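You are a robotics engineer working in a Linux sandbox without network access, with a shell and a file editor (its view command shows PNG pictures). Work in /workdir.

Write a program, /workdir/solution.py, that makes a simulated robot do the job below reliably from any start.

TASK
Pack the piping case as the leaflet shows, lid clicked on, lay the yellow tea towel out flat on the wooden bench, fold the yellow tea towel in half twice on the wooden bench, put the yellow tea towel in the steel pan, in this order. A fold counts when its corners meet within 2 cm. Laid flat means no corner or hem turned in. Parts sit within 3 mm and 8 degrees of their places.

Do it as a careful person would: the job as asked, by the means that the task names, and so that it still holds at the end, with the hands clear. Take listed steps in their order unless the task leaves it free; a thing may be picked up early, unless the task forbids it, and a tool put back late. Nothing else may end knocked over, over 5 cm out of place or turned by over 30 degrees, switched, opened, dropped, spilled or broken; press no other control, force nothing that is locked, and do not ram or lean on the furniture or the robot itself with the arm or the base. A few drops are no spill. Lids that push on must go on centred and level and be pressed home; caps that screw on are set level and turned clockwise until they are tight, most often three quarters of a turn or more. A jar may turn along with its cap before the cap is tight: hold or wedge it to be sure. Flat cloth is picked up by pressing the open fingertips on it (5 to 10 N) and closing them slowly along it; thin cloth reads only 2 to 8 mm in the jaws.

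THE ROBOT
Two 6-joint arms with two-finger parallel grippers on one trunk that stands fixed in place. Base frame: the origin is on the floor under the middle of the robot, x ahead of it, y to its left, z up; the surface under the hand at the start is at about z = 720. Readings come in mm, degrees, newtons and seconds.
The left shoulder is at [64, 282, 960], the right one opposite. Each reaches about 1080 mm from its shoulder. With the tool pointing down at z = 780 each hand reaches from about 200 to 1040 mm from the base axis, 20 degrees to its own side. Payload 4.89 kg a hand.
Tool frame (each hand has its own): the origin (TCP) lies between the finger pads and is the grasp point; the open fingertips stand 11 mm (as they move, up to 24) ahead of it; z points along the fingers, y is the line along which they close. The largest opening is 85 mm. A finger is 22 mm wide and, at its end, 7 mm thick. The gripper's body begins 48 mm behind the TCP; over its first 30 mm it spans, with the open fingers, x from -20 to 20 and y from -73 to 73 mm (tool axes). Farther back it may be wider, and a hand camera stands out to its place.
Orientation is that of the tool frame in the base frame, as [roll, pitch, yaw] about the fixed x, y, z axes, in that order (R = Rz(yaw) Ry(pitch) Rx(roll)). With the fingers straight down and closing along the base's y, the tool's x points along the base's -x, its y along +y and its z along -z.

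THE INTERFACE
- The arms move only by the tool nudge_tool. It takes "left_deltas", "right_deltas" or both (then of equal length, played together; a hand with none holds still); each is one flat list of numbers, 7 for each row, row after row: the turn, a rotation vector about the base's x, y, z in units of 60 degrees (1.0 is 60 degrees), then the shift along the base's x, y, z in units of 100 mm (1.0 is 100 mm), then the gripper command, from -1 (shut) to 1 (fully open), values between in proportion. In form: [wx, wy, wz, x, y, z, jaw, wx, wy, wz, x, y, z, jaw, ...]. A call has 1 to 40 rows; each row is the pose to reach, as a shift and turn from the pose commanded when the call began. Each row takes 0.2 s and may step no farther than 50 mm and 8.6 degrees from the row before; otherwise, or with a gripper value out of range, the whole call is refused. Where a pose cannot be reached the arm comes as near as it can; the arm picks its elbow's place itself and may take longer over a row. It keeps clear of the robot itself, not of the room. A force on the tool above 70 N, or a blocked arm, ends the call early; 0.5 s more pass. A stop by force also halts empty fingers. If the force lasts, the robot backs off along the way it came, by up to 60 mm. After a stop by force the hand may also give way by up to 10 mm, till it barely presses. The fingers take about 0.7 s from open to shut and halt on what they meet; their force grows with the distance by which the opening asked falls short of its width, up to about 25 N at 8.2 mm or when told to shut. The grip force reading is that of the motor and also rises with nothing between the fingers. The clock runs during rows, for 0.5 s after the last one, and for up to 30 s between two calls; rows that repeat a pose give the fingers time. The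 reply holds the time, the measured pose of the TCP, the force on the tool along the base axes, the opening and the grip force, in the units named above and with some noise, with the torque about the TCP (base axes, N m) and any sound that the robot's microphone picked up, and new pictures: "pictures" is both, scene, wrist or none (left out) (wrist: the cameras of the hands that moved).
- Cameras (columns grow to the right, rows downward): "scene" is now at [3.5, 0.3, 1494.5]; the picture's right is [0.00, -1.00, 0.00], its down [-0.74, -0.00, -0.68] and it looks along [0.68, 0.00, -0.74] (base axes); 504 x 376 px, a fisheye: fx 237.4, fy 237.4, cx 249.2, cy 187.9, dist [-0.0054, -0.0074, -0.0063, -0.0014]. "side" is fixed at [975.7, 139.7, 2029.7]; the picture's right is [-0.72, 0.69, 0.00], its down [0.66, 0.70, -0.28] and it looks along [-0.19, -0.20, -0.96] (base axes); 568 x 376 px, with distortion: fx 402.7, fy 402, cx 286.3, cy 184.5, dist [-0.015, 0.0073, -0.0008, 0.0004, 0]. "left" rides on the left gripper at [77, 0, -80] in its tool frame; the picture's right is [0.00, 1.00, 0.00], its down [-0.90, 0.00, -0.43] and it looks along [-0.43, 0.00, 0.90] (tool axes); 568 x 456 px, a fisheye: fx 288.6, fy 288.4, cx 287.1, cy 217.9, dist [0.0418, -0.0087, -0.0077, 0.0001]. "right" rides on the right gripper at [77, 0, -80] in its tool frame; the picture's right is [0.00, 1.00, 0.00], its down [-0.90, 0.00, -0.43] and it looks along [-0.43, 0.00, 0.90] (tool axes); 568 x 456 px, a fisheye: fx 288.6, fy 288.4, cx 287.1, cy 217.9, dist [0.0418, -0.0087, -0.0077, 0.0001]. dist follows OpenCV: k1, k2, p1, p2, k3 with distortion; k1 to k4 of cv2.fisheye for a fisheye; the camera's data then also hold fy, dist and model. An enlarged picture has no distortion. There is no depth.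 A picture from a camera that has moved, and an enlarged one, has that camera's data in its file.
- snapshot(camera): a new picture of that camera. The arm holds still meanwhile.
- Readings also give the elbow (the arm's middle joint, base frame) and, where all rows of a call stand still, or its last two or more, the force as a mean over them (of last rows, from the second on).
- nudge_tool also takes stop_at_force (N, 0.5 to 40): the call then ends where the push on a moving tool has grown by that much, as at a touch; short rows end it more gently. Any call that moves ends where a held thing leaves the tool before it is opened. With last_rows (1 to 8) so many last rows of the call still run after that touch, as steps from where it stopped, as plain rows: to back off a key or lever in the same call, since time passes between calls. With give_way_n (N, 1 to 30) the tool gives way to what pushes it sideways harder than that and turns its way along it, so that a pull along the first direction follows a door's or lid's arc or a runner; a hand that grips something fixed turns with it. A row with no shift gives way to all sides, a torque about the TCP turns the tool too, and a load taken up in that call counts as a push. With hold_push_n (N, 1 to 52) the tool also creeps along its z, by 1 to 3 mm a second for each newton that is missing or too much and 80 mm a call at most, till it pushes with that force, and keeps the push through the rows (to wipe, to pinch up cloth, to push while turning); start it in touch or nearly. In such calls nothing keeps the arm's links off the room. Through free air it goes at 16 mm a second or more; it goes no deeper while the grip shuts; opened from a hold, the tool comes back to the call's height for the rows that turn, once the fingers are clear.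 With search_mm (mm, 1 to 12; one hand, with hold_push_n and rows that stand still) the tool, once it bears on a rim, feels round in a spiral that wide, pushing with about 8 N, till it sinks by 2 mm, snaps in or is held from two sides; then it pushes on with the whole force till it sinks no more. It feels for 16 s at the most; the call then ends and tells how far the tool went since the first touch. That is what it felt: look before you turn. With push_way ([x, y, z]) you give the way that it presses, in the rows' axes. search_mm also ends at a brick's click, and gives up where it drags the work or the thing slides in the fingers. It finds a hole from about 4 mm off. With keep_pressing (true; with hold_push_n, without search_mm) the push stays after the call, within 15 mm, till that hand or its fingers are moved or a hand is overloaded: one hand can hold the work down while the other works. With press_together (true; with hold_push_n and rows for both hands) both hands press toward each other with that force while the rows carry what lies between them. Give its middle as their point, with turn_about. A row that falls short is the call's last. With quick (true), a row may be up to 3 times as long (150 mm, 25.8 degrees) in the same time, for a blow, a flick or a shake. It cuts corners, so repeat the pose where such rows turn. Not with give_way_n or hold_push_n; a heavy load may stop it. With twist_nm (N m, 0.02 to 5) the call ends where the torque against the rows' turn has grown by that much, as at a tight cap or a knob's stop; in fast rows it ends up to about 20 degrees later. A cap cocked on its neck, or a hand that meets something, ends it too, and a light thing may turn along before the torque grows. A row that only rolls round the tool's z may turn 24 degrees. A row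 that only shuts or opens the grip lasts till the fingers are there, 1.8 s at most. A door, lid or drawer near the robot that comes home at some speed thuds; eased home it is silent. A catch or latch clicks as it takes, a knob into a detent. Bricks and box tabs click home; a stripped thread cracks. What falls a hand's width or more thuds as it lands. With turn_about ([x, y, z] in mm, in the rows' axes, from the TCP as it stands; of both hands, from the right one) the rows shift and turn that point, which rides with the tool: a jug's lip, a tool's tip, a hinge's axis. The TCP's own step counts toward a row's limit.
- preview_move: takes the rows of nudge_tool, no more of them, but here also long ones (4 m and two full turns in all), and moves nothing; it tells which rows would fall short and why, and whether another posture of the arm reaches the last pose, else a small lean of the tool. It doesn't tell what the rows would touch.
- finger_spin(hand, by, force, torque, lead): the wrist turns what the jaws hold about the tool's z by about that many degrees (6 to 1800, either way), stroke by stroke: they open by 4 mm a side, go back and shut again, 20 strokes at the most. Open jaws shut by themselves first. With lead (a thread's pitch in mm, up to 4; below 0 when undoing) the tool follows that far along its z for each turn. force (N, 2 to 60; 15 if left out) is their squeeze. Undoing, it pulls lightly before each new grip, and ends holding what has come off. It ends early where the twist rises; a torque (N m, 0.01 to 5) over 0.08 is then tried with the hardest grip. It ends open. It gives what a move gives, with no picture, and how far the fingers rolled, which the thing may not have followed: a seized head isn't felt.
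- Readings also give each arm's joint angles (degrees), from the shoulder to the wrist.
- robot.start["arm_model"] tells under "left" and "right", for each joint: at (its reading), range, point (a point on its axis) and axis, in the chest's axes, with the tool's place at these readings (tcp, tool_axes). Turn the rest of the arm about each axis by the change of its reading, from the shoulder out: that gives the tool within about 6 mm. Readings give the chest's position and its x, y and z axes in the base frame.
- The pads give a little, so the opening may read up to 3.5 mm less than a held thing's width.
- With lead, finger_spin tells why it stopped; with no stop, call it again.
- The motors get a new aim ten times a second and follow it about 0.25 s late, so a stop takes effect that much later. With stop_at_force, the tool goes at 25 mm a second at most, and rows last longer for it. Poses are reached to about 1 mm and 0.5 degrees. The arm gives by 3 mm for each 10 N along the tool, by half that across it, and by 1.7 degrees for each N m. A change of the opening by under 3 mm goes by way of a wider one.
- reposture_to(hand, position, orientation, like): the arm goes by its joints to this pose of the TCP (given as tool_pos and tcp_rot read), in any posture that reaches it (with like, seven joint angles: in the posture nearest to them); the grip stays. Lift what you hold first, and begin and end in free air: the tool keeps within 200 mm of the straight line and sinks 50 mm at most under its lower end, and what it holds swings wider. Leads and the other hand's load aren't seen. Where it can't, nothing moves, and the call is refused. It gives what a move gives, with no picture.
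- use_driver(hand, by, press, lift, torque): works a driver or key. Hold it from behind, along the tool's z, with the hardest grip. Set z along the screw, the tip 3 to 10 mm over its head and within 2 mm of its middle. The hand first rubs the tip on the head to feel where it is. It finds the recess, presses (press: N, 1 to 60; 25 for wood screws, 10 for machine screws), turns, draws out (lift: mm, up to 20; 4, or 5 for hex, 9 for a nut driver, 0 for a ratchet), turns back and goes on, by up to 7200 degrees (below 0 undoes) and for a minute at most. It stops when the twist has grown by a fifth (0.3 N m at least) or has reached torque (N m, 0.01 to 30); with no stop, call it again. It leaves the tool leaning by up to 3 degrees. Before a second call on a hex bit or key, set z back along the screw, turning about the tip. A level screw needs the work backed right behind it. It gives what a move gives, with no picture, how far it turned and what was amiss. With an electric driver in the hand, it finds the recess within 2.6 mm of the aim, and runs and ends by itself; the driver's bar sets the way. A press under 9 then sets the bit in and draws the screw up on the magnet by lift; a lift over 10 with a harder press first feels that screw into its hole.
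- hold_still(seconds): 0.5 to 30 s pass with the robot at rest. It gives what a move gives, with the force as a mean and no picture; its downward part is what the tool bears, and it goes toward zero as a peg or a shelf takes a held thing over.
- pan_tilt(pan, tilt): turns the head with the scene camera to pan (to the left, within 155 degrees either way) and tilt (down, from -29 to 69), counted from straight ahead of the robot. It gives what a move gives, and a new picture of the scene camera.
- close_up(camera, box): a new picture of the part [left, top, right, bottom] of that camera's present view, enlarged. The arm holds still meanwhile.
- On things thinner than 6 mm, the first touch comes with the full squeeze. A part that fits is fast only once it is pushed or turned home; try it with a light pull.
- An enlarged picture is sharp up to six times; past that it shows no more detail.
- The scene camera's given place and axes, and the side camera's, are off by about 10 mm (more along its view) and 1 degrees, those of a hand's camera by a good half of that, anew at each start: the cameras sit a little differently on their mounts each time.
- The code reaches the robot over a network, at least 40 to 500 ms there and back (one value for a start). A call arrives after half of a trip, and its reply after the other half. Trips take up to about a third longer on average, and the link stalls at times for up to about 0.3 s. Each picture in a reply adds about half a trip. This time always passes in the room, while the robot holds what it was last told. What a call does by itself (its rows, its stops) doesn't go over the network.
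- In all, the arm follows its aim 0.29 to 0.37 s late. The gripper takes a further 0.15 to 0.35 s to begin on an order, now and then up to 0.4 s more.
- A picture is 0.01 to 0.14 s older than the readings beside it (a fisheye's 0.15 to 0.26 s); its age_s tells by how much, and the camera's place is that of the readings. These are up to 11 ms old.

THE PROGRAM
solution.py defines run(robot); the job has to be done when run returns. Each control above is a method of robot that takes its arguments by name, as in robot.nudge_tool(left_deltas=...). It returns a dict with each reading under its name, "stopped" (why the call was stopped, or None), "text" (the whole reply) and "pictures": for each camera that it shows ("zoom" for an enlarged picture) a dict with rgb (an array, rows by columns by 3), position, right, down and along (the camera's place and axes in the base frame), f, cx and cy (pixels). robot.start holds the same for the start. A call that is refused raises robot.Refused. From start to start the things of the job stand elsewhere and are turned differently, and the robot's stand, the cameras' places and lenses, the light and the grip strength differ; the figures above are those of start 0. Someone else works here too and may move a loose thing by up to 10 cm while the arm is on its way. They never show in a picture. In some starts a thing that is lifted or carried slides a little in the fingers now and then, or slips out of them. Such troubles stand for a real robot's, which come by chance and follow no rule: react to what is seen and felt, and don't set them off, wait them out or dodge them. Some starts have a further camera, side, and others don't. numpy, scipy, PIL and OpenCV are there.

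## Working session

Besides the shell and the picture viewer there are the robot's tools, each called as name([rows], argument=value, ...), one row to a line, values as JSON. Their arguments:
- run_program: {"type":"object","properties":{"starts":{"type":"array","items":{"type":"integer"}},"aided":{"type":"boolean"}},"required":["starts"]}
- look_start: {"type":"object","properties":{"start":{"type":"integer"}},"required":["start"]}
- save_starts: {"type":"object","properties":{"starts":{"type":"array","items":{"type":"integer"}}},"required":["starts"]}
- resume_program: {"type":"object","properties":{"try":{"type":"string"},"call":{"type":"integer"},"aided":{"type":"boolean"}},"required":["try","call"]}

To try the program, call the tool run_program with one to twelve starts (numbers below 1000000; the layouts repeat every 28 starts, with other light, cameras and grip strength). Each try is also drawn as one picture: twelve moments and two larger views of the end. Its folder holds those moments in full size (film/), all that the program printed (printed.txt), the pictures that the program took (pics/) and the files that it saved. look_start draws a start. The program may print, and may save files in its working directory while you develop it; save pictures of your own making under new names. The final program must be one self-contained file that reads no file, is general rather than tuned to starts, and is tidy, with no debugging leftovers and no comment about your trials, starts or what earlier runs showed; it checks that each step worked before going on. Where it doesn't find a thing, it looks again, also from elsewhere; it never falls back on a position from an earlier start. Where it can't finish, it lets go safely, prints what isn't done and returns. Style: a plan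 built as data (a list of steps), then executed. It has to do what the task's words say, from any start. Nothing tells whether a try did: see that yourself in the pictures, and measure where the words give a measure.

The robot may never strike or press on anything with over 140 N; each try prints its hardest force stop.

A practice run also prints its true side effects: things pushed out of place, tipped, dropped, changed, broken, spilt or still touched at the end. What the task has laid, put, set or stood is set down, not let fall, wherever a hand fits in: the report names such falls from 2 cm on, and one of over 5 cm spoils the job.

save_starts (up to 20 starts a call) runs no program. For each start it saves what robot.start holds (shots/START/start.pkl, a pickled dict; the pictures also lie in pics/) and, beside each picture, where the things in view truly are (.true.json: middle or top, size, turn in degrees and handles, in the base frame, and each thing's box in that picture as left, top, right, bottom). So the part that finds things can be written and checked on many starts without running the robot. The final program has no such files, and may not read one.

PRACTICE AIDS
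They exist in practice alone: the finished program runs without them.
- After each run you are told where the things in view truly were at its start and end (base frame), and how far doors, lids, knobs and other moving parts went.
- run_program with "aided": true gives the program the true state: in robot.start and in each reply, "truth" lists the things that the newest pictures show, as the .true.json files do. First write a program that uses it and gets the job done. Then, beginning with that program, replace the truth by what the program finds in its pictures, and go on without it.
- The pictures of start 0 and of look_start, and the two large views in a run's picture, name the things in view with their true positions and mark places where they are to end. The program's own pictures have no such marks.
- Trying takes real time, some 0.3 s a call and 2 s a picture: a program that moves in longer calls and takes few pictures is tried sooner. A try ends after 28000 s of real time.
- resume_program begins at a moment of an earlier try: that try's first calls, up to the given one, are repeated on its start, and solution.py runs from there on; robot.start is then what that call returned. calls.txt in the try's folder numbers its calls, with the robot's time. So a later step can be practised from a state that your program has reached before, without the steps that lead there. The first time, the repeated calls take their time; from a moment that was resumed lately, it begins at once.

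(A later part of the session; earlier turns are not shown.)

```bash
cd /workdir && cat src/g_survey.py
```

```text
# ---------------------------------------------------------------- finding the things of the job

BENCH = (695.0, 1200.0, 1.0)
LEAFLET = (193.0, 420.0, 265.0)
LEAFLET_LEAN = 27.0
PAN = (215.0, 275.0, 40.0)
BOARD = (220.0, 240.0, 8.0)
CASE = (200.0, 112.0, 13.0)
LID = (194.0, 106.0, 57.0)
KNOB = (54.0, 15.0, 26.0)
DISC_RADIUS = 16.9
PEG_PLACES = np.array([(38.0 * (k - 2), 24.0, 0.0) for k in range(5)] + [(38.0 * (k - 1.5), -24.0, 0.0) for k in range(4)])
PEGS = [f"peg {k}" for k in range(len(PEG_PLACES))]

# Hue, and brightness beside that of the wood.
COLOURS = {"brown": (19, 0.45), "pink": (340, 1.0), "purple": (278, 0.55), "blue": (225, 0.65), "teal": (177, 0.6),
           "green": (122, 0.55), "yellow": (48, 1.0), "orange": (25, 1.0), "red": (3, 0.8)}
WARM = ("brown", "yellow", "orange", "red")


def vivid(view):
    """Where a picture is more strongly coloured than the wood, the floor and the cloth are."""
    warm = float(np.clip(view.wood_saturation + 0.13, 0.58, 0.74))
    needed = np.interp(view.hue, [0, 8, 14, 42, 48, 58, 74, 290, 320, 340, 360],
                       [0.45, warm - 0.08, warm, warm, 0.74, 0.74, 0.3, 0.26, 0.15, 0.19, 0.45])
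    return ramp(view.saturation - needed, -0.05, 0.07) * ramp(view.saturation * view.brightness, 0.06, 0.12)


def yellow_cloth(view):
    return ramp(abs(view.hue - 54), 14, 10) * ramp(view.saturation, 0.4, 0.55) * ramp(view.brightness, 0.15, 0.25)


def typical_hue(hues):
    rough = bearing(np.mean([heading(hue) for hue in hues], 0))
    return (rough + np.median(wrap(hues - rough))) % 360


def colour_at(views, points):
    """The hue and the brightness that these points have in the views that see them."""
    hues, brightness = [], []
    for view in views:
        pixels = view.project(points[view.sees(points)])
        if len(pixels):
            hues += list(view.sample(view.hue, pixels, nearest=True))
            brightness += list(view.sample(view.brightness, pixels))
    return (typical_hue(np.array(hues)), float(np.median(brightness))) if hues else None


def colour_mismatch(colour, shade):
    hue, brightness = shade
    return (wrap(colour[0] - hue) / (12 if abs(wrap(hue - 20)) < 45 else 22)) ** 2 + (math.log(colour[1] / brightness) / 0.5) ** 2


def piping_tip(pose, nose=5.3):
    return Cone(pose, 12.0, 16.0, 43.0, nose)


def resting_tip(xy, yaw, tilt, ground, nose=5.3):
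    """A tip that touches the ground, with its middle over xy and its nose tilted from upright toward `yaw`."""
    axes = turn(UP, yaw) @ turn([0, 1, 0], tilt)
    tip = piping_tip(Pose(at_height(xy, 0) - axes[:, 2] * 21.5, axes), nose)
    return piping_tip(tip.pose.shifted(UP * (ground - tip.corners()[:, 2].min())), nose)


@dataclass
class Heap:
    """Cloth on the bench: each pixel of the sheet holds its distance from the cloth's outline."""

    sheet: Sheet
    gaps: np.ndarray

    def plan_distance(self, points):
        pixels = self.sheet.to_pixels(points)
        inside = np.clip(np.round(pixels), 0, np.array(self.gaps.shape[::-1]) - 1).astype(int)
        return self.gaps[inside[..., 1], inside[..., 0]] + np.linalg.norm(pixels - inside, axis=-1) * self.sheet.scale

    def distance(self, points):
        aside, above = self.plan_distance(points), points[..., 2] - self.sheet.frame.p[2]
        return np.maximum(np.maximum(aside, 0.9 * aside + 0.4 * (above - 10)), above - 75)


def signed_gaps(mask, scale):
    mask = mask.astype(np.uint8)
    return (cv2.distanceTransform(1 - mask, cv2.DIST_L2, 5) - cv2.distanceTransform(mask, cv2.DIST_L2, 5)) * scale


def largest_part(mask):
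    count, labels, stats, _ = cv2.connectedComponentsWithStats(mask.astype(np.uint8))
    return labels == 1 + np.argmax(stats[1:, cv2.CC_STAT_AREA]) if count > 1 else np.zeros(mask.shape, bool)


class Scene:
    """What stands on the bench. All that is found goes into the rig's record of things to keep clear of."""

    def __init__(self, rig):
        self.rig, self.things, self.floor = rig, rig.things, rig.floor
        self.bench = None
        self.pegs = {}
        self.shades = {hand: COLOURS for hand in HANDS}
        self.packed = []

    def area(self, scale):
        return Sheet.around(self.bench.pose.p, (BENCH[0] + 160, BENCH[1] + 160), scale, self.bench.yaw)

    def on_bench(self, margin):
        return lambda points: self.bench.plan_distance(points) < -margin

    def support(self, xy):
        """The name of what a small thing at this place lies on."""
        under = [name for name in ("case", "board") if name in self.things and self.things[name].plan_distance(xy) < 4]
        return under[0] if under else "bench"

    def ground(self, xy):
        return self.floor if self.support(xy) == "bench" else self.things[self.support(xy)].top

    def loose_colours(self):
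        return [name for name in COLOURS if name not in self.packed]

    def without(self, views, *names, margin=4.0):
        solids = [self.things[name].corners(margin) for name in names if name in self.things]
        return [view.without(solids) for view in views]

    def find_box(self, views, measure, size, base, least):
        """A box of this size whose top shows high in the measure; None if none scores at least so much."""
        def top(values):
            return [Box.standing(values, values[2], size, base).outline(base + height)]

        length, width, height = size
        layers = [(base + height, patch(length - 8, width - 8), border(length + 8, width + 8, 22))]
        place, score = match_stencil(views, self.area(4.0), measure, layers, math.hypot(length, width) / 2 + 40,
                                     range(0, 180, 4), self.on_bench(min(length, width) / 4))
        if score < least:
            return None
        place = fit_outline(views, top, place, np.array([15.0, 15.0, 4.0]), (14, 8, 5), 9.0, measure).values
        return Box.standing(place, place[2], size, base)

    # ---- the furniture

    def find_bench(self, views):
        depth, length, _ = BENCH
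        layers = [(self.floor, border(depth - 160, length - 160, 75), border(depth + 10, length + 10, 75))]
        area = Sheet.around((700, 0, self.floor), (2200, 3000), 14.0)
        place, score = match_stencil(views, area, wood, layers, 800, range(0, 180, 3))
        if score < 0.35:
            return False
        place[2] = wrap(place[2] + (180 if heading(place[2])[:2] @ place[:2] < 0 else 0))
        self.bench = Box.standing(place, place[2], BENCH, self.floor - 1)
        return True

    def refine_bench(self, views):
        def solid(values):
            return [Box.standing(values, values[2], BENCH, self.floor - 1).outline(self.floor)]

        fit = fit_outline(views, solid, [*self.bench.pose.p[:2], self.bench.yaw], np.array([30.0, 30.0, 3.0]),
                          (50, 25, 12, 7), 25.0, wood)
        self.bench = Box.standing(fit.values, fit.values[2], BENCH, self.floor - 1)

    def find_leaflet(self, views):
        depth, width, height = LEAFLET
        slope = math.tan(math.radians(LEAFLET_LEAN))
        layers = [(self.floor, patch(30, width, (17, 0)), patch(30, width, (-17, 0)))]
        for rise in (30, 90, 160):
            strip, wider = patch(30, width, (slope * rise, 0)), patch(30, width + 100, (slope * rise, 0))
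            layers.append((self.floor + rise, strip, lambda x, y, a=strip, b=wider: b(x, y) & ~a(x, y)))

        def front(values):
            corners = [(slope * rise, side * width / 2, rise) for side in (-1, 1) for rise in (0, height)]
            return [Pose(at_height(values, self.floor), turn(UP, values[2])).to_base(corners)]

        views = self.without(views, "pan", "case")
        place, score = match_stencil(views, self.area(5.0), colourless, layers, 300,
                                     self.bench.yaw + np.arange(-45, 46, 3), self.on_bench(60))
        if score < 0.3:
            return False
        place = fit_outline(views, front, place, np.array([20.0, 20.0, 8.0]), (35, 20, 10), 15.0, colourless).values
        foot = Pose(at_height(place, self.floor), turn(UP, place[2]))
        face = foot.r @ turn([0, 1, 0], LEAFLET_LEAN)
        slant = height / math.cos(math.radians(LEAFLET_LEAN))
        self.things["leaflet"] = Box(Pose(foot.p + face @ [10, 0, slant / 2], face), np.array([20.0, width + 6, slant]))
        self.things["leaflet's back"] = Box.standing(foot.to_base([depth - 35, 0, 0]), place[2], (70, width, height), self.floor)
        return True

    # ---- the case

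    @property
    def case(self):
        box = self.things["case"]
        return Pose(at_height(box.pose.p, box.top), box.pose.r)

    def set_case(self, place):
        self.things["case"] = Box.standing(place, place[2], CASE, self.floor)
        for name, peg in zip(PEGS, PEG_PLACES):
            self.things[name] = Cone(Pose(self.case.to_base(peg), self.case.r), 10.0, 4.0, 19.0, 5.0)
        for colour in self.packed:
            self.things[colour] = piping_tip(self.seat(colour))

    def seat(self, colour):
        return self.things[PEGS[self.pegs[colour]]].pose

    def find_case(self, views):
        def discs(x, y, radius=14):
            return np.min([np.hypot(x - peg[0], y - peg[1]) for peg in PEG_PLACES], 0) < radius

        layers = [(self.floor + CASE[2], lambda x, y: patch(*CASE[:2])(x, y) & ~discs(x, y, 19), discs)]
        place, score = match_stencil(views, self.area(3.0), colourless, layers, 118,
                                     range(0, 360, 4), self.on_bench(20))
        if score > 0.4:
            self.set_case(place)
        return score > 0.4

    def fit_case(self, views, calibrate=(), reaches=(6, 3)):
        """Measures the case by its coloured discs, and with it how the cameras to calibrate sit on their mounts."""
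        def discs(values):
            for view in views:
                if view.camera in calibrate:
                    view.remount(values[3:].reshape(-1, 6)[calibrate.index(view.camera)])
            top = Pose(at_height(values, self.floor + CASE[2]), turn(UP, values[2]))
            return [top.to_base(peg + circle(DISC_RADIUS)) for peg in PEG_PLACES]

        guess = np.concatenate([[*self.case.p[:2], self.things["case"].yaw], *(self.rig.mounts[hand] for hand in calibrate)])
        spread = np.array([12.0, 12.0, 3.0] + [5.0, 5.0, 6.0, 0.5, 0.5, 0.5] * len(calibrate))
        rough = fit_outline(views, discs, guess, spread, reaches, 6.0, lambda view: -colourless(view))
        return fit_outline(views, discs, rough.values, spread, (3, 1.5), 3.5, tolerance=0.6)

    def check_case(self, view, update=True):
        """Measures the case anew in a close picture; False if it is not there any more."""
        fit = self.fit_case(self.without([view], *PEGS, *self.packed, margin=0.8))
        log('  casefit',np.round(fit.values-[*self.case.p[:2],self.things["case"].yaw],1),round(fit.agreement,2),round(fit.coverage,2))
        if update and fit.agreement > 0.6 and fit.coverage > 0.12:
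            self.set_case(fit.values)
        return fit.agreement > 0.55

    def name_pegs(self, views):
        colours = [colour_at(views, self.case.to_base(peg + circle(13.0))) for peg in PEG_PLACES]
        if None in colours:
            return False
        names = list(COLOURS)
        rows, columns = linear_sum_assignment([[colour_mismatch(colour, COLOURS[name]) for name in names] for colour in colours])
        self.pegs = {names[column]: int(row) for row, column in zip(rows, columns)}
        for hand in HANDS:
            own = [view for view in views if view.camera == hand]
            self.shades[hand] = {name: colour_at(own, self.seat(name).p + circle(13.0)) or COLOURS[name] for name in names}
        return True

    def tinted(self, view, colour):
        """Where a picture shows this colour, in shade or as bright as the same camera saw it on the case."""
        off = np.minimum(*(abs(wrap(view.hue - shades[colour][0])) for shades in (COLOURS, self.shades[view.camera])))
        return (vivid(view) * ramp(off, *((16, 9) if colour in WARM else (36, 24)))).astype(np.float32)

    def mismatches(self, views, tip):
        """How badly the tip's colour in these pictures fits that of each loose tip; None if they do not show it."""
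        points = tip.pose.to_base(np.vstack([circle(radius, z) for radius, z in ((9.5, 7), (9.5, 14), (7, 21), (5, 29))]))
        hues, glare, brightness = [], [], []
        for view in views:
            pixels = view.project(points[view.sees(points)])
            pixels = pixels[view.sample(vivid(view).astype(np.float32), pixels) > 0.3] if len(pixels) else pixels
            if len(pixels) > 10:
                hues += list(view.sample(view.hue, pixels, nearest=True))
                glare += list(view.sample(view.rgb, pixels, nearest=True).max(1))
                brightness += list(view.sample(view.brightness, pixels))
        if not hues:
            return None
        seen = typical_hue(np.array(hues)[np.array(glare) <= max(np.percentile(glare, 15), 240)]), np.median(brightness)
        return {name: colour_mismatch(seen, COLOURS[name]) for name in self.loose_colours()}

    # ---- the other things

    def find_pan(self, views):
        pan = self.find_box(self.without(views, "leaflet", "case"), pale, PAN, self.floor, 0.55)
        if pan:
            self.things["pan"] = pan
        return pan is not None

    def set_lid(self, pose):
        """`pose` is that of the middle of the lid's top face."""
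        self.things["lid"] = Box(pose.advanced(-LID[2] / 2), np.array(LID))
        self.things["knob"] = Box(pose.advanced(KNOB[2] / 2), np.array(KNOB))

    def find_lid(self, views):
        lid = self.find_box(self.without(views, "leaflet", "case", "pan"), pale, LID, self.floor + BOARD[2], 0.45)
        if lid:
            self.set_lid(lid.pose.advanced(LID[2] / 2))
        return lid is not None

    def find_board(self, views):
        board = self.find_box(self.without(views, "leaflet", "lid", "pan"), dark_grey, BOARD, self.floor, 0.35)
        if board:
            self.things["board"] = board
        return board is not None

    def find_heap(self, views):
        sheet = self.area(3.0)
        cloth = merged(self.without(views, "leaflet", "case"), sheet, yellow_cloth)[0] > 0.55
        cloth = ndimage.binary_fill_holes(cv2.morphologyEx(cloth.astype(np.uint8), cv2.MORPH_CLOSE, np.ones((3, 3))))
        cloth = largest_part(cv2.morphologyEx(cloth.astype(np.uint8), cv2.MORPH_OPEN, np.ones((3, 3))))
        found = cloth.sum() * sheet.scale ** 2 > 8000
        if found:
            self.things["towel"] = Heap(sheet, signed_gaps(cloth, sheet.scale))
        return found

    # ---- the tips

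    def measure_tip(self, views, colour, near, search, known=None):
        """The tip of this colour within `search` mm of a place, and how well it fits the pictures (1 at best).

        From aslant a tip that stands looks much like one that lies, so how it was `known` to be counts too.
        """
        ground, matches = self.ground(near), []
        sheet = Sheet.around(at_height(near, ground + 14), (2 * search + 110,) * 2, 1.25)
        flats = [view.flatten(sheet, self.tinted(view, colour)) for view in views]
        for yaw, tilt in [(0, 0)] + [(yaw, 103) for yaw in range(0, 360, 20)]:
            corners, score = resting_tip(near, yaw, tilt, ground).corners(), 0.0
            for view, (values, seen) in zip(views, flats):
                inside = np.zeros((89, 89), np.uint8)
                outline = (view.cast(corners, ground + 14) - sheet.frame.p)[:, :2] / sheet.scale + 44
                cv2.fillConvexPoly(inside, cv2.convexHull(np.round(outline).astype(np.int32)), 1)
                around = cv2.dilate(inside, np.ones((9, 9))) - inside
                kernel = (inside / inside.sum() - around / around.sum()).astype(np.float32)
                score = score + cv2.filter2D(((values - 0.3) * seen).astype(np.float32), -1, kernel) / len(views)
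            score = np.where(np.linalg.norm(sheet.points() - sheet.frame.p, axis=-1) < search, score, -1)
            row, column = np.unravel_index(np.argmax(score), score.shape)
            matches.append((score[row, column], sheet.to_base([column, row])[:2], yaw, tilt))
        fits = [(0.0, 0.0, None)]
        for score, xy, yaw, tilt in [matches[0], max(matches[1:], key=lambda match: match[0])]:
            if score < 0.15:
                continue
            ground = self.ground(xy)
            fit = fit_outline(views, lambda v: [resting_tip(v, v[2], v[3], ground, v[4]).corners()], [*xy, yaw, tilt, 5.3],
                              np.array([5.0, 5.0, 25.0, 4.0 if tilt else 0.01, 0.5]), (4, 2.5, 1.5), 2.5, tolerance=0.7)
            tip, quality = resting_tip(fit.values, *fit.values[2:4], ground, fit.values[4]), (score + fit.agreement) / 2
            unchanged = known is not None and dist(known.middle, tip.middle) < 18 and known.axis @ tip.axis > 0.8
            fits.append((quality + 0.15 * unchanged, quality, tip))
        _, quality, tip = max(fits, key=lambda fit: fit[0])
        return tip, quality

    def find_tips(self, views):
        """Finds the tips that are not packed yet."""
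        views = self.without(self.without(views, "leaflet", "lid", *self.packed), "case", *PEGS, margin=-1.0)
        names, sheet, found = self.loose_colours(), self.area(3.0), []
        sheet.frame.p[2] += 18
        for name in names:
            values = merged(views, sheet, lambda view: self.tinted(view, name))[0] * self.on_bench(-15)(sheet.points())
            blobs = cv2.GaussianBlur(values, (0, 0), 2.2) - cv2.GaussianBlur(values, (0, 0), 7)
            peaks = np.argwhere((blobs == cv2.dilate(blobs, np.ones((11, 11)))) & (blobs > 0.1))
            for row, column in sorted(peaks, key=lambda peak: -blobs[tuple(peak)])[:4]:
                place = sheet.to_base([column, row])
                best = sorted((view for view in views if view.sees(place + circle(14.0)).mean() > 0.6),
                              key=lambda view: dist(view.pose.p, place) / unit(view.pose.p - place)[2] ** 3)[:2]
                tip, quality = self.measure_tip(best, name, place, 16.0) if best else (None, 0)
                mismatches = quality > 0.4 and self.mismatches(best, tip)
                if mismatches:
                    in_the_cloth = name in WARM and self.things["towel"].plan_distance(place) < -15
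                    found.append((quality - 0.35 * in_the_cloth, tip, mismatches))
        found.sort(key=lambda item: -item[0])
        found = [item for k, item in enumerate(found) if all(dist(item[1].middle, better[1].middle) > 17 for better in found[:k])]
        costs = np.array([[min(mismatches[name] + 10 * (1 - quality), 9) for name in names]
                          for quality, _, mismatches in found]).reshape(-1, len(names))
        for name in names:
            self.things.pop(name, None)
        for row, column in zip(*linear_sum_assignment(costs)):
            if costs[row, column] < 9:
                self.things[names[column]] = found[row][1]

    # ---- looking round

    def overview(self, places=((-150, -390), (90, -390), (90, 0), (-150, 0), (-150, 370), (90, 370)), distance=430.0, swing=0.0):
        """Pictures from high over these places of the bench, given from its middle to the back and to the left."""
        views = [self.rig.look_at(self.bench.pose.to_base([back, left, 0]), distance, yaw=self.bench.yaw + swing, aim=8.0)
                 for back, left in places]
        return [view for view in views if view]

    def keep_above(self, height):
        self.things["unexplored"] = Box.standing(self.bench.pose.p, self.bench.yaw, (*BENCH[:2], height), self.floor)

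    def locate_bench(self):
        rig = self.rig
        views = [rig.view_of(camera, rig.robot.start["pictures"][camera]) for camera in ("scene",) + HANDS]
        rig.move({hand: [Pose(at_height(rig.pose(hand).p, rig.resting_pose(hand).p[2]), rig.pose(hand).r)] for hand in HANDS})
        for pan in (0, -45, 45, None):
            if self.find_bench(views):
                return
            if pan is not None:
                rig.reading = rig.robot.pan_tilt(pan=pan, tilt=48)
                views.append(rig.look("scene"))
        raise Failed("the wooden bench is not in sight")

    def calibrate(self):
        """Measures the case from several sides, which also shows how the hands' cameras sit on their mounts."""
        views = []
        for hand in sorted(HANDS, key=self.rig.is_parked):
            outward = bearing(self.case.p - self.rig.arms[hand].base)
            for swing, distance, slant, aim in ((-65, 240, 0, 4), (0, 300, 20, 20), (65, 240, 0, 12)):
                views.append(self.rig.look_at(self.case.p, distance, (hand,), outward + swing, slant, aim))
        views = [view for view in views if view]
        hands = tuple(hand for hand in HANDS if any(view.camera == hand for view in views))
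        if not views or not self.find_case(views):
            return False
        fit = self.fit_case(views, hands, (17, 12, 8, 5))
        if fit.agreement < 0.6:
            return False
        self.set_case(fit.values[:3])
        self.rig.mounts.update(zip(hands, fit.values[3:].reshape(-1, 6)))
        return self.name_pegs(views)

    def survey(self):
        self.locate_bench()
        views = []
        for swing in (0, 50, -50):
            self.keep_above(LEAFLET[2] + 15)
            views += self.overview(swing=swing)
            self.refine_bench(views)
            if self.find_case(views) and self.find_pan(views) and self.find_leaflet(views):
                self.keep_above(LID[2] + KNOB[2] + 15)
                if self.pegs or self.calibrate():
                    for view in views:
                        view.remount(self.rig.mounts[view.camera])
                    self.refine_bench(views)
                    if self.find_pan(views) and self.find_leaflet(views) and self.find_lid(views) and self.find_heap(views):
                        self.find_board(views)
                        self.find_tips(views)
                        del self.things["unexplored"]
                        return
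        raise Failed("the case, its lid, the leaflet, the towel and the pan were not all found")

    def look_again(self, swing=0.0, closely=False):
        """Looks over the whole bench for the loose things, and if asked from close by round the lid."""
        self.keep_above(LID[2] + KNOB[2] + 15)
        views = self.overview(swing=swing)
        if closely:
            back, left, _ = self.bench.pose.to_local(self.things["lid"].pose.p)
            views += self.overview([(back + b, left + a) for a in (-170, 0, 170) for b in (-250, -60)], 270.0, -swing)
        del self.things["unexplored"]
        self.find_pan(views)
        self.find_lid(views)
        self.find_heap(views)
        if self.find_case(views):
            for _ in range(2):
                view = self.rig.look_at(self.case.p, 220.0)
                if view:
                    self.set_case(self.fit_case(self.without([view], *PEGS, *self.packed), reaches=(12, 8, 4)).values)
        self.find_tips(views)
```

```bash
cd /workdir && cat src/h_case.py
```

```text
# ---------------------------------------------------------------- packing the case

class Missed(Failed):
    """A thing was not where it was expected, or not taken or set as planned."""


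class Displaced(Missed):
    """A large thing has been moved."""


class Hidden(Failed):
    """A tip cannot be seen from any side."""


@dataclass
class Carry:
    """One pick and place of a tip: the tool's pose at the pick, and the spot for it unless it goes on its peg."""

    cost: float
    hand: str
    grip: Pose
    spot: np.ndarray = None
    lean: float = None
    yaws: tuple = tuple(range(0, 360, 15))


def upright_lean(held):
    """The tool's lean at which a tip, given in the tool's frame, is upright."""
    return math.degrees(math.atan2(-held.r[0, 2], -held.r[2, 2]))


def tip_spheres(held):
    return [(*held.advanced(along).p, radius) for along, radius in ((9, 14), (22, 11), (35, 8))]


class Packer:
    """Puts the tips on their pegs."""

    GRIP_OPENING, RELEASE_OPENING, HOVER = 37.0, 32.0, 48.0
    STEEPEST_LEANS = (-72.0, 36.0)

    def __init__(self, rig, scene):
        self.rig, self.scene, self.things = rig, scene, scene.things
        self.failed_grips = []

    # ---- planning

    def rate(self, hand, tools, opening, ignore):
        """A cost for going straight down to each of these tool poses; infinite where the arm cannot."""
        rig, arm = self.rig, self.rig.arms[hand]
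        joints, fits, _ = arm.solve(*stacked(tools))
        fits &= arm.fits([tool.shifted(UP * (self.HOVER + 6)) for tool in tools])
        costs, usable = np.full(len(tools), np.inf), np.flatnonzero(fits)
        if len(usable):
            gaps = np.min([rig.clearance(hand, [tools[k].shifted(UP * lift) for k in usable], opening, ignore=ignore)
                           for lift in (0, 12, 28, self.HOVER)], 0)
            strain = 0.04 * np.abs(joints[usable, 5]) + 0.6 * np.maximum(25 - joints[usable, 2], 0)
            costs[usable] = np.where(gaps > 1.0, 4 * np.maximum(10 - gaps, 0) + strain, np.inf)
        return costs

    def grips(self, tip):
        """Tool poses that close on the straight part of a tip, with the fingertips just clear of the ground."""
        ground, found = tip.corners()[:, 2].min(), []
        if tilt_of(tip.axis) < 30:
            ways = [(yaw, lean, 0) for yaw in range(0, 360, 15) for lean in (0, -10, 10, -20, 20, -30, 30, -40, -50)]
            ways += [(yaw, lean, 9) for yaw, lean, _ in ways if lean <= -30]
        else:
            ways = [(bearing(tip.axis) + flip, lean, 0) for flip in (0, 180) for lean in range(-72, 37, 6)]
        for yaw, lean, higher in ways:
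            axes = pointing_down(yaw, lean)
            across = abs(axes[:, 0] @ tip.axis)
            middle = tip.pose.advanced(11 + 4 * across).p
            end = middle + axes[:, 2] * (8 - 3 * across)
            end[2] = max(end[2], ground + 2.8 + 11 * abs(axes[2, 0]) + higher)
            found.append((Pose(end, axes).advanced(-finger_reach(2 * tip.radius)), abs(lean) + 2 * higher))
        return found

    def best_grips(self, hand, colour, ignore):
        """For each way of holding the tip, named by its upright lean, the cheapest (cost, tool pose)."""
        tip, best = self.things[colour], {}
        tools, leans = zip(*self.grips(tip))
        under = ("bench", self.scene.support(tip.middle))
        for tool, lean, cost in zip(tools, leans, self.rate(hand, tools, self.GRIP_OPENING, (colour, *under, *ignore))):
            cost += 0.5 * lean + 0.03 * np.linalg.norm(turn_between(self.rig.pose(hand).r, tool.r))
            cost += sum(max(60 - 1.5 * np.linalg.norm(turn_between(failed, tool.r)), 0) for failed in self.failed_grips)
            key = round(upright_lean(tool.inverse().carrying(tip.pose)))
            if cost < best.get(key, (np.inf,))[0]:
                best[key] = (cost, tool)
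        return best

    def seating(self, hand, colour, held):
        """The cheapest (cost, tool pose) that puts a held tip on its peg."""
        seat, peg = self.scene.seat(colour), PEGS[self.scene.pegs[colour]]
        axes = [pointing_down(bearing(seat.r[:, 0]) + yaw, upright_lean(held)) for yaw in range(0, 360, 10)]
        tools = [Pose(seat.p - r @ held.p, r) for r in axes]
        costs = self.rate(hand, tools, self.RELEASE_OPENING, (colour, peg, "case"))
        costs += [0.03 * np.linalg.norm(turn_between(self.rig.pose(hand).r, r)) for r in axes]
        costs[self.rig.clearance(hand, tools, self.RELEASE_OPENING, ignore=(colour, peg)) < -1.5] = np.inf
        return costs.min(), tools[int(np.argmin(costs))]

    def setting_down(self, hand, colour, held, spots, lean, yaws):
        """The cheapest (cost, tool pose, spot) that sets a held tip down on one of these spots."""
        options = []
        for yaw in yaws:
            axes = pointing_down(yaw, lean)
            tip = piping_tip(Pose(np.zeros(3), axes).carrying(held))
            offset = at_height(tip.middle, tip.corners()[:, 2].min())
            options += [(Pose(spot - offset, axes), spot) for spot in spots]
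        costs = self.rate(hand, [tool for tool, _ in options], self.GRIP_OPENING + 8, (colour, "bench"))
        costs += [dist(spot, self.things[colour].middle) / 25 if colour in self.things else 0 for _, spot in options]
        return (costs.min(), *options[int(np.argmin(costs))])

    def free_spots(self, colour, hands):
        """Clear places on the bench over which one of these hands can point straight down, nearest to the case first."""
        spots = self.scene.area(45.0).points().reshape(-1, 3) * [1, 1, 0] + UP * self.scene.floor
        free = self.scene.on_bench(70)(spots)
        for name, thing in self.things.items():
            free &= (name == colour) | (thing.plan_distance(spots) > 48)
        spots = spots[free]
        tools = [Pose(spot + UP * 26, pointing_down(0)) for spot in spots]
        easy = np.any([self.rig.arms[hand].solve(*stacked(tools))[0][:, 2] > 30 for hand in hands], 0)
        return sorted(spots[easy], key=lambda spot: dist(spot, self.scene.case.p))[:24]

    def plan(self, colour, aside_from=None):
        """The next carry for this tip: on to its peg, else stood up on the bench, else laid where it can be stood up."""
        tip = self.things[colour]
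        upright = Pose(np.array([0, 0, finger_reach(24) + 3]), pointing_down(0))
        seaters = [hand for hand in HANDS if np.isfinite(self.seating(hand, colour, upright)[0])]
        spots = self.free_spots(colour, seaters) if seaters else []
        spots = [spot for spot in spots if aside_from is None or dist(spot, aside_from) > 120]
        for ignore in ((), ("towel",)):
            grips = [(hand, lean, cost, tool, tool.inverse().carrying(tip.pose))
                     for hand in HANDS for lean, (cost, tool) in self.best_grips(hand, colour, ignore).items()]
            direct, stood, laid = [], [], []
            for hand, lean, cost, tool, held in grips:
                if -55 < lean <= self.STEEPEST_LEANS[1] and aside_from is None:
                    direct.append(Carry(cost + self.seating(hand, colour, held)[0], hand, tool))
            if any(np.isfinite(carry.cost) for carry in direct):
                return min(direct, key=lambda carry: carry.cost)
            for hand, lean, cost, tool, held in grips if spots else []:
                steepest = float(np.clip(lean, *self.STEEPEST_LEANS))
                if abs(lean - steepest) <= 16:
                    more, _, spot = self.setting_down(hand, colour, held, spots, steepest, range(0, 360, 30))
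                    stood.append(Carry(cost + more + 2 * abs(lean - steepest), hand, tool, spot, steepest))
                elif abs(tool.r[2, 0]) < 0.8:
                    as_picked = math.degrees(math.asin(-tool.r[2, 0]))
                    nose_toward_arm = bearing(tip.middle - self.rig.arms[hand].base) + (0 if lean < 0 else 180)
                    yaws = tuple(nose_toward_arm + np.array([0, 25, -25, 50, -50]))
                    more, _, spot = self.setting_down(hand, colour, held, spots, as_picked, yaws)
                    laid.append(Carry(cost + more, hand, tool, spot, as_picked, yaws))
            for carries in (stood, laid):
                if any(np.isfinite(carry.cost) for carry in carries):
                    return min(carries, key=lambda carry: carry.cost)
        return None

    def plan_clearing(self, colour):
        """A neighbour that keeps the hands from this tip, and the carry that takes it aside."""
        tip = self.things[colour]
        others = [name for name in self.scene.loose_colours() if name != colour and name in self.things]
        for name in sorted(others, key=lambda name: dist(self.things[name].middle, tip.middle)):
            carry = dist(self.things[name].middle, tip.middle) < 110 and self.plan(name, aside_from=tip.middle)
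            if carry:
                return name, carry
        raise Hidden(f"no hand can get at the {colour} tip")

    # ---- looking

    def sight_tip(self, view, colour, search):
        """Measures a loose tip in a close picture, and tells how far it is from where it was thought to be."""
        scene, known = self.scene, self.things[colour]
        nearby = [name for name in ("lid", "leaflet", *COLOURS, *PEGS) if name != colour and name in self.things
                  and dist(self.things[name].pose.p, view.pose.p) < dist(known.pose.p, view.pose.p)]
        views = scene.without([view], *nearby, margin=0.5)
        tip, quality = scene.measure_tip(views, colour, known.middle, search, known)
        if quality < 0.42:
            del self.things[colour]
            raise Missed(f"the {colour} tip is not where it was")
        mismatches = scene.mismatches(views, tip) or {colour: 0.0}
        likeliest = min(mismatches, key=mismatches.get)
        if mismatches[colour] > mismatches[likeliest] + 1.5:
            self.things[colour], self.things[likeliest] = self.things.get(likeliest), tip
            if self.things[colour] is None:
                del self.things[colour]
            raise Missed(f"the tip taken for the {colour} one is {likeliest}")
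        self.things[colour] = tip
        return dist(tip.middle, known.middle) + 20 * dist(tip.axis, known.axis)

    def locate_tip(self, colour):
        for swing, closely in ((0, False), (70, True)):
            if colour not in self.things:
                self.scene.look_again(swing, closely)
        if colour not in self.things:
            raise Hidden(f"the {colour} tip is not in sight")
        view = self.rig.look_at(self.things[colour].middle, 190.0)
        if view:
            self.sight_tip(view, colour, 24.0)

    def tip_in_hand(self, hand, picture, held, trust):
        """Where the tip sits in the fingers: as thought, unless another place fits the picture better by `trust`."""
        tool, view = self.rig.pose(hand), self.rig.view_of(hand, picture, masked=False)
        if self.rig.width(hand) < 8:
            raise Dropped("the tip has left the fingers")

        def posed(values):
            axes = rotation([0, values[3], 0]) @ held.r
            return Pose(held.advanced(10).p + values[:3] - axes[:, 2] * 10, axes)

        fits = [fit_outline([view], lambda v: [piping_tip(tool.carrying(posed(v)), v[4]).corners()], [0, 0, 0, 0, 5.3],
                            np.array([2.0 * free, 0.4, 2.0 * free, 2.5 * free, 0.7]), reaches, 1.5, tolerance=0.6)
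                for free, reaches in ((0.01, (1.5,)), (1.0, (4, 2, 1.5)), (1.6, (8, 5, 3, 1.5)))]
        log('  inhand',*[(np.round(f.values[:4],1).tolist(),round(f.agreement,2)) for f in fits])
        return posed(fits[int(np.argmax([fits[0].agreement + trust, fits[1].agreement, fits[2].agreement - 0.05]))].values)

    def is_seated(self, view, colour):
        """Whether a close picture shows this tip upright on its peg."""
        seat = self.scene.seat(colour)
        fit = fit_outline([view], lambda v: [piping_tip(Pose(seat.p, rotation([v[0], v[1], 0])), v[2]).corners()[24:]],
                          [0, 0, 5.3], np.array([5.0, 5.0, 0.7]), (3, 1.5), 1.5, tolerance=0.7)
        log('  seated',colour,np.round(fit.values,1),round(fit.agreement,2),round(fit.coverage,2))
        return fit.agreement > 0.4 and np.hypot(*fit.values[:2]) < 8

    # ---- handling

    def pick(self, colour, carry):
        """Takes the tip and tells where it is in the tool's frame."""
        rig, hand, grip = self.rig, carry.hand, carry.grip
        before = self.things[colour]
        rig.travel(hand, grip.shifted(UP * self.HOVER), opening=self.GRIP_OPENING, settle=1, ignore=("towel", colour))
        if self.sight_tip(rig.look(hand), colour, 10.0) > 9:
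            raise Missed(f"the {colour} tip has moved")
        grip = grip.shifted((self.things[colour].middle - before.middle) * [1, 1, 0])
        self.failed_grips.append(grip.r)
        rig.move({hand: [grip.shifted(UP * 38)]})
        rig.move({hand: [grip]}, speed=5.0, stop_at_force=5.0)
        if rig.pose(hand).p[2] > grip.p[2] + 5:
            raise Missed(f"the hand met something beside the {colour} tip")
        rig.jaws([hand], 26.0, over=2)
        rig.jaws([hand], 0.0, over=1, wait=2)
        if not 17 < rig.width(hand) < 28:
            raise Missed(f"the {colour} tip is not in the fingers")
        self.failed_grips.pop()
        carry.grip = rig.pose(hand)
        held = carry.grip.inverse().carrying(self.things.pop(colour).pose)
        axis = unit(held.r[:, 2] * [1, 0, 1])
        foot = held.advanced(10).p * [1, 0, 1] - axis * 10
        rig.shift(hand, UP * self.HOVER, speed=20.0)
        held = Pose(foot, np.column_stack([np.cross([0, 1, 0], axis), [0, 1, 0], axis]))
        return self.tip_in_hand(hand, rig.picture(hand), held, 0.03)

    def hover_with(self, hand, tool, held):
        """Carries the tip to above a tool pose; tells where it sits in the fingers by then, and what the camera sees."""
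        rig = self.rig
        rig.travel(hand, tool.shifted(UP * self.HOVER), speed=35.0, settle=1, load=tip_spheres(held))
        picture = rig.picture(hand)
        return self.tip_in_hand(hand, picture, held, 0.2), rig.view_of(hand, picture)

    def let_go(self, hand, opening):
        self.rig.jaws([hand], opening, over=1, wait=2)
        self.rig.shift(hand, UP * self.HOVER, speed=20.0, settle=1)

    def lower_tip(self, colour, hand, tool, held, ground):
        """Sets the held tip down under a tool pose, whatever height that takes."""
        rig = self.rig
        held, _ = self.hover_with(hand, tool, held)
        tool = tool.shifted(UP * (ground - piping_tip(tool.carrying(held)).corners()[:, 2].min()))
        rig.move({hand: [tool.shifted(UP * 10)]}, speed=20.0)
        rig.move({hand: [tool.shifted(UP * -4)]}, speed=2.0, stop_at_force=2.5)
        tip = piping_tip(rig.pose(hand).carrying(held))
        self.things[colour] = tip if tilt_of(tip.axis) > 30 else resting_tip(tip.pose.p, 0, 0, ground)
        rig.jaws([hand], 25.0, over=1, wait=2)
        self.let_go(hand, self.GRIP_OPENING + 8)

    def set_down(self, colour, carry, held):
        cost, tool, _ = self.setting_down(carry.hand, colour, held, [carry.spot], carry.lean, carry.yaws)
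        if not np.isfinite(cost):
            raise Blocked(f"there is no way to set the {colour} tip down")
        self.lower_tip(colour, carry.hand, tool, held, carry.spot[2])

    def put_on_peg(self, colour, hand, held):
        rig, scene = self.rig, self.scene
        cost, tool = self.seating(hand, colour, held)
        if not np.isfinite(cost):
            raise Blocked(f"there is no way to the {colour} peg")
        held, view = self.hover_with(hand, tool, held)
        if not scene.check_case(view.without([piping_tip(rig.pose(hand).carrying(held)).corners(2.0)])):
            raise Displaced("the case is not where it was")
        axes = pointing_down(bearing(np.cross(tool.r[:, 1], UP)), upright_lean(held))
        tool = Pose(scene.seat(colour).p - axes @ held.p, axes)
        rig.move({hand: [tool.shifted(UP * (self.HOVER - 4)), tool.shifted(UP * 24)]}, speed=12.0)
        if not rig.move({hand: [tool.shifted(UP * 6)]}, speed=5.0, stop_at_force=8.0).touched:
            rig.move({hand: [tool.shifted(UP * -8)]}, speed=1.5, stop_at_force=14.0)
        log('  short',round(rig.pose(hand).p[2] - tool.p[2],1))
        if rig.pose(hand).p[2] > tool.p[2] + 5.5:
            raise Missed(f"the {colour} tip does not go on to its peg")
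        self.let_go(hand, self.RELEASE_OPENING)
        if not self.is_seated(rig.look(hand), colour):
            raise Missed(f"the {colour} tip is not on its peg")
        self.things[colour] = piping_tip(scene.seat(colour))
        scene.packed.append(colour)

    def back_off(self, colour, carry, held):
        """Leaves the hand empty and clear; a tip that it still holds goes back to where it came from."""
        rig, hand = self.rig, carry.hand
        rise = UP * max(self.scene.floor + 85 - rig.pose(hand).p[2], 0)
        if held is not None and not rig.is_empty(hand) and rig.width(hand) > 8:
            rig.shift(hand, rise, speed=20.0)
            self.lower_tip(colour, hand, carry.grip, held, self.scene.ground(carry.grip.carrying(held).p))
        else:
            rig.jaws([hand], max(rig.opening[hand], self.RELEASE_OPENING), wait=2)
            rig.shift(hand, rise, speed=20.0)

    def pack_tip(self, wanted):
        self.failed_grips = []
        for _ in range(10):
            colour, carry, held = wanted, None, None
            try:
                self.locate_tip(colour)
                carry = self.plan(colour)
                if carry is None:
                    colour, carry = self.plan_clearing(wanted)
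                log('PLAN',colour,carry.hand,round(carry.cost),np.round(carry.grip.r[:,2],2),carry.spot,carry.lean)
                held = self.pick(colour, carry)
                if carry.spot is None:
                    return self.put_on_peg(colour, carry.hand, held)
                self.set_down(colour, carry, held)
            except (Missed, Dropped, Blocked) as trouble:
                log('MISSED',repr(trouble))
                if carry:
                    self.back_off(colour, carry, held)
                if isinstance(trouble, (Displaced, Blocked)):
                    self.scene.look_again()
        raise Failed(f"the {wanted} tip is not on its peg")


class Closer:
    """Clicks the lid on to the case."""

    LIFT, SEAT_DEPTH = 60.0, 8.0

    def __init__(self, rig, scene):
        self.rig, self.scene, self.things = rig, scene, scene.things

    def fit_lid(self, views, top, spread, reaches, with_knob=True):
        """The pose of the lid's top face, starting from a guess, and how well that fits the pictures."""
        def posed(values):
            return top.carrying(Pose(values[:3], rotation(values[3:])))

        def solids(values):
            parts = [Box(posed(values), np.array([*LID[:2], 0.0])).outline(),
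                     Box(posed(values).advanced(KNOB[2] / 2), np.array(KNOB)).corners()]
            return parts if with_knob else parts[:1]

        fit = fit_outline(views, solids, np.zeros(6), np.array(spread, float), reaches, 3.0, tolerance=0.8)
        log('  lidfit',np.round(fit.values,1),round(fit.agreement,2),round(fit.coverage,2))
        return posed(fit.values), fit.agreement

    def locate_lid(self):
        top = self.things["lid"].pose.advanced(LID[2] / 2)
        hand = min(HANDS, key=lambda hand: dist(self.rig.arms[hand].base, top.p))
        outward = bearing(top.p - self.rig.arms[hand].base)
        views = [self.rig.look_at(top.p, 200.0, yaw=outward + swing) for swing in (-45, 45)]
        top, agreement = self.fit_lid([view for view in views if view], top, [6, 6, 3, 3, 3, 3], (12, 7, 3, 1.5))
        if agreement < 0.5:
            raise Displaced("the lid is not where it was")
        self.scene.set_lid(top)
        return top

    def seats(self):
        """The two poses of the lid's top face on the closed case."""
        return [Pose(self.scene.case.p + UP * (LID[2] - self.SEAT_DEPTH), self.scene.case.r @ turn(UP, yaw)) for yaw in (0, 180)]

    def plan(self, top):
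        """The hand, its pose in the frame of the lid's top, its opening, and which way round the lid goes on."""
        rig, options = self.rig, []
        for hand in HANDS:
            for yaw, lean in [(yaw, 0) for yaw in (0, 180)] + [(yaw, lean) for yaw in (90, 270) for lean in range(0, 40, 6)]:
                width = KNOB[1] if yaw % 180 == 0 else KNOB[0]
                axes = pointing_down(yaw, lean)
                grip = Pose(UP * (2.0 + 11 * abs(axes[2, 0])) + heading(yaw) * 9 * abs(axes[2, 0]), axes).advanced(-finger_reach(width))
                for way, seat in enumerate(self.seats()):
                    tools = [place.shifted(UP * lift).carrying(grip) for place in (top, seat) for lift in (0, self.LIFT)]
                    joints, fits, _ = rig.arms[hand].solve(*stacked(tools))
                    gap = rig.clearance(hand, tools, width + 20, ignore=("lid", "knob", *COLOURS)).min()
                    if fits.all() and gap > 5 and abs(joints[0, 5] - joints[2, 5]) < 100:
                        strain = max(22 - joints[:, 2].min(), 0) * 3 + 0.03 * np.abs(joints[:, 5]).max()
                        options.append((strain + 0.3 * width + 0.5 * lean + max(25 - gap, 0), hand, grip, width, way))
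        if not options:
            raise Blocked("no hand can take the lid to the case")
        return min(options, key=lambda option: option[0])[1:]

    def pick(self, hand, top, grip, width):
        rig = self.rig
        rig.travel(hand, top.shifted(UP * 45).carrying(grip), opening=width + 20, settle=1)
        seen, agreement = self.fit_lid([rig.look(hand)], top, [2, 2, 0.5, 0.3, 0.3, 1.5], (5, 2.5, 1.5))
        if agreement < 0.5:
            raise Displaced("the lid is not where it was")
        tool = seen.carrying(grip)
        rig.move({hand: [tool.shifted(UP * 32)]})
        rig.move({hand: [tool]}, speed=5.0, stop_at_force=5.0)
        if rig.pose(hand).p[2] > tool.p[2] + 6:
            raise Missed("a finger met the lid's handle")
        rig.jaws([hand], width + 2, over=3)
        rig.jaws([hand], 0.0, over=1, wait=2)
        if abs(rig.width(hand) - width) > 5:
            raise Missed("the lid's handle is not in the fingers")
        held = rig.pose(hand).inverse().carrying(seen)
        rig.shift(hand, UP * 18, speed=10.0)
        return Pose(held.p * [1, 0, 1], held.r)

    @staticmethod
    def rim_spheres(held):
        foot = Box(held.advanced(4 - LID[2]), np.array([LID[0] - 8, LID[1] - 8, 0.0])).outline()
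        rim = [a + (b - a) * share for a, b in zip(foot, np.roll(foot, 1, 0)) for share in np.arange(0, 1, 0.1)]
        return [(*point, 4.0) for point in rim] + [(*point, 4.0) for point in Box(held, np.array([*LID[:2], 0.0])).outline()]

    def carry_over(self, hand, held, way):
        """Brings the lid over the case by way of a stop from which the camera sees both; tells how the lid is held."""
        rig, how = self.rig, dict(load=self.rim_spheres(held), ignore=("lid", "knob"))
        above = self.seats()[way].shifted(UP * (self.LIFT + 4))
        stops = [Pose(above.to_base(offset), above.r) for offset in ((0, 135, 0), (0, -135, 0), (170, 0, 0), (-170, 0, 0))]
        stops = sorted((stop.carrying(held.inverse()) for stop in stops), key=lambda stop: dist(stop.p, rig.pose(hand).p))
        if not rig.travel_to_any([(hand, stop) for stop in stops], margin=5.0, speed=30.0, **how):
            raise Blocked("there is no way to the case with the lid")
        view = rig.look(hand)
        if rig.width(hand) < 6:
            raise Dropped("the lid has left the fingers")
        across = abs(held.r[1, 1]) > 0.7
        free = np.array([4, 0.01, 2, 0.01, 3, 0.01] if across else [0.01, 4, 2, 3, 0.01, 0.01])
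        top, agreement = self.fit_lid([view], rig.pose(hand).carrying(held), free * 0.01, (1.5,), False)
        slid, better = self.fit_lid([view], top, free, (8, 4, 2, 1.5), False)
        top = slid if better > agreement + 0.12 else top
        held = rig.pose(hand).inverse().carrying(top)
        if not self.scene.check_case(view.without([Box(top.advanced(-LID[2] / 2), np.array(LID)).corners(3.0)]), update=False):
            raise Displaced("the case is not where it was")
        rig.travel(hand, above.carrying(held.inverse()), speed=25.0, settle=1, **how)
        return held

    def press_on(self, hand, held, way):
        rig = self.rig
        tool = self.seats()[way].carrying(held.inverse())
        rig.move({hand: [tool.shifted(UP * 16)]}, speed=5.0, stop_at_force=5.0)
        rig.move({hand: [tool.shifted(UP * -4)]}, speed=1.5, stop_at_force=5.0)
        log('  lid touch',round(rig.pose(hand).p[2]-tool.p[2],1))
        if rig.pose(hand).p[2] > tool.p[2] + self.SEAT_DEPTH + 5:
            raise Missed("the lid does not go over the tips")
        press = dict(hold_push_n=45.0, push_way=[0, 0, -1])
        if rig.pose(hand).p[2] > tool.p[2] + self.SEAT_DEPTH - 2:
            press["search_mm"] = 4.0
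        sounds = rig.play({hand: [(rig.pose(hand), 0.0)] * 10}, **press).sounds
        if not sounds and rig.pose(hand).p[2] < tool.p[2] + self.SEAT_DEPTH - 2:
            sounds = rig.play({hand: [(rig.pose(hand), 0.0)] * 15}, hold_push_n=52.0, push_way=[0, 0, -1]).sounds
        log('  lid press',round(rig.pose(hand).p[2]-tool.p[2],1),sounds)
        if not sounds or rig.pose(hand).p[2] > tool.p[2] + 3.5:
            raise Missed("the lid has not clicked home")

    def put_back(self, hand, top, held):
        """Returns the lid to where it was taken from."""
        rig, how = self.rig, dict(load=self.rim_spheres(held), ignore=("lid", "knob"))
        if rig.width(hand) > 6:
            rig.shift(hand, UP * max(self.seats()[0].p[2] + self.LIFT - rig.pose(hand).carrying(held).p[2], 0), speed=10.0)
            rig.travel(hand, top.shifted(UP * 18).carrying(held.inverse()), speed=25.0, **how)
            rig.move({hand: [top.shifted(UP * -8).carrying(held.inverse())]}, speed=3.0, stop_at_force=4.0)

    def close(self):
        rig, scene = self.rig, self.scene
        for _ in range(5):
            hand = held = trouble = None
            try:
                view = rig.look_at(scene.case.p, 200.0)
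                if not view or not scene.check_case(view):
                    raise Displaced("the case is not where it was")
                top = self.locate_lid()
                hand, grip, width, way = self.plan(top)
                log('LIDPLAN',hand,np.round(grip.r[:,2],2),width,way)
                held = self.pick(hand, top, grip, width)
                held = self.carry_over(hand, held, way)
                self.press_on(hand, held, way)
            except (Missed, Dropped, Blocked) as error:
                trouble = error
                log('MISSED',repr(trouble))
                if held is not None:
                    self.put_back(hand, top, held)
            if hand and rig.pose(hand).p[2] < scene.floor + 170:
                rig.jaws([hand], width + 20, wait=2)
                rig.shift(hand, UP * 45, speed=20.0, settle=1)
            if trouble is None:
                return scene.set_lid(self.seats()[way])
            scene.look_again()
        raise Failed("the lid is not on the case")
```

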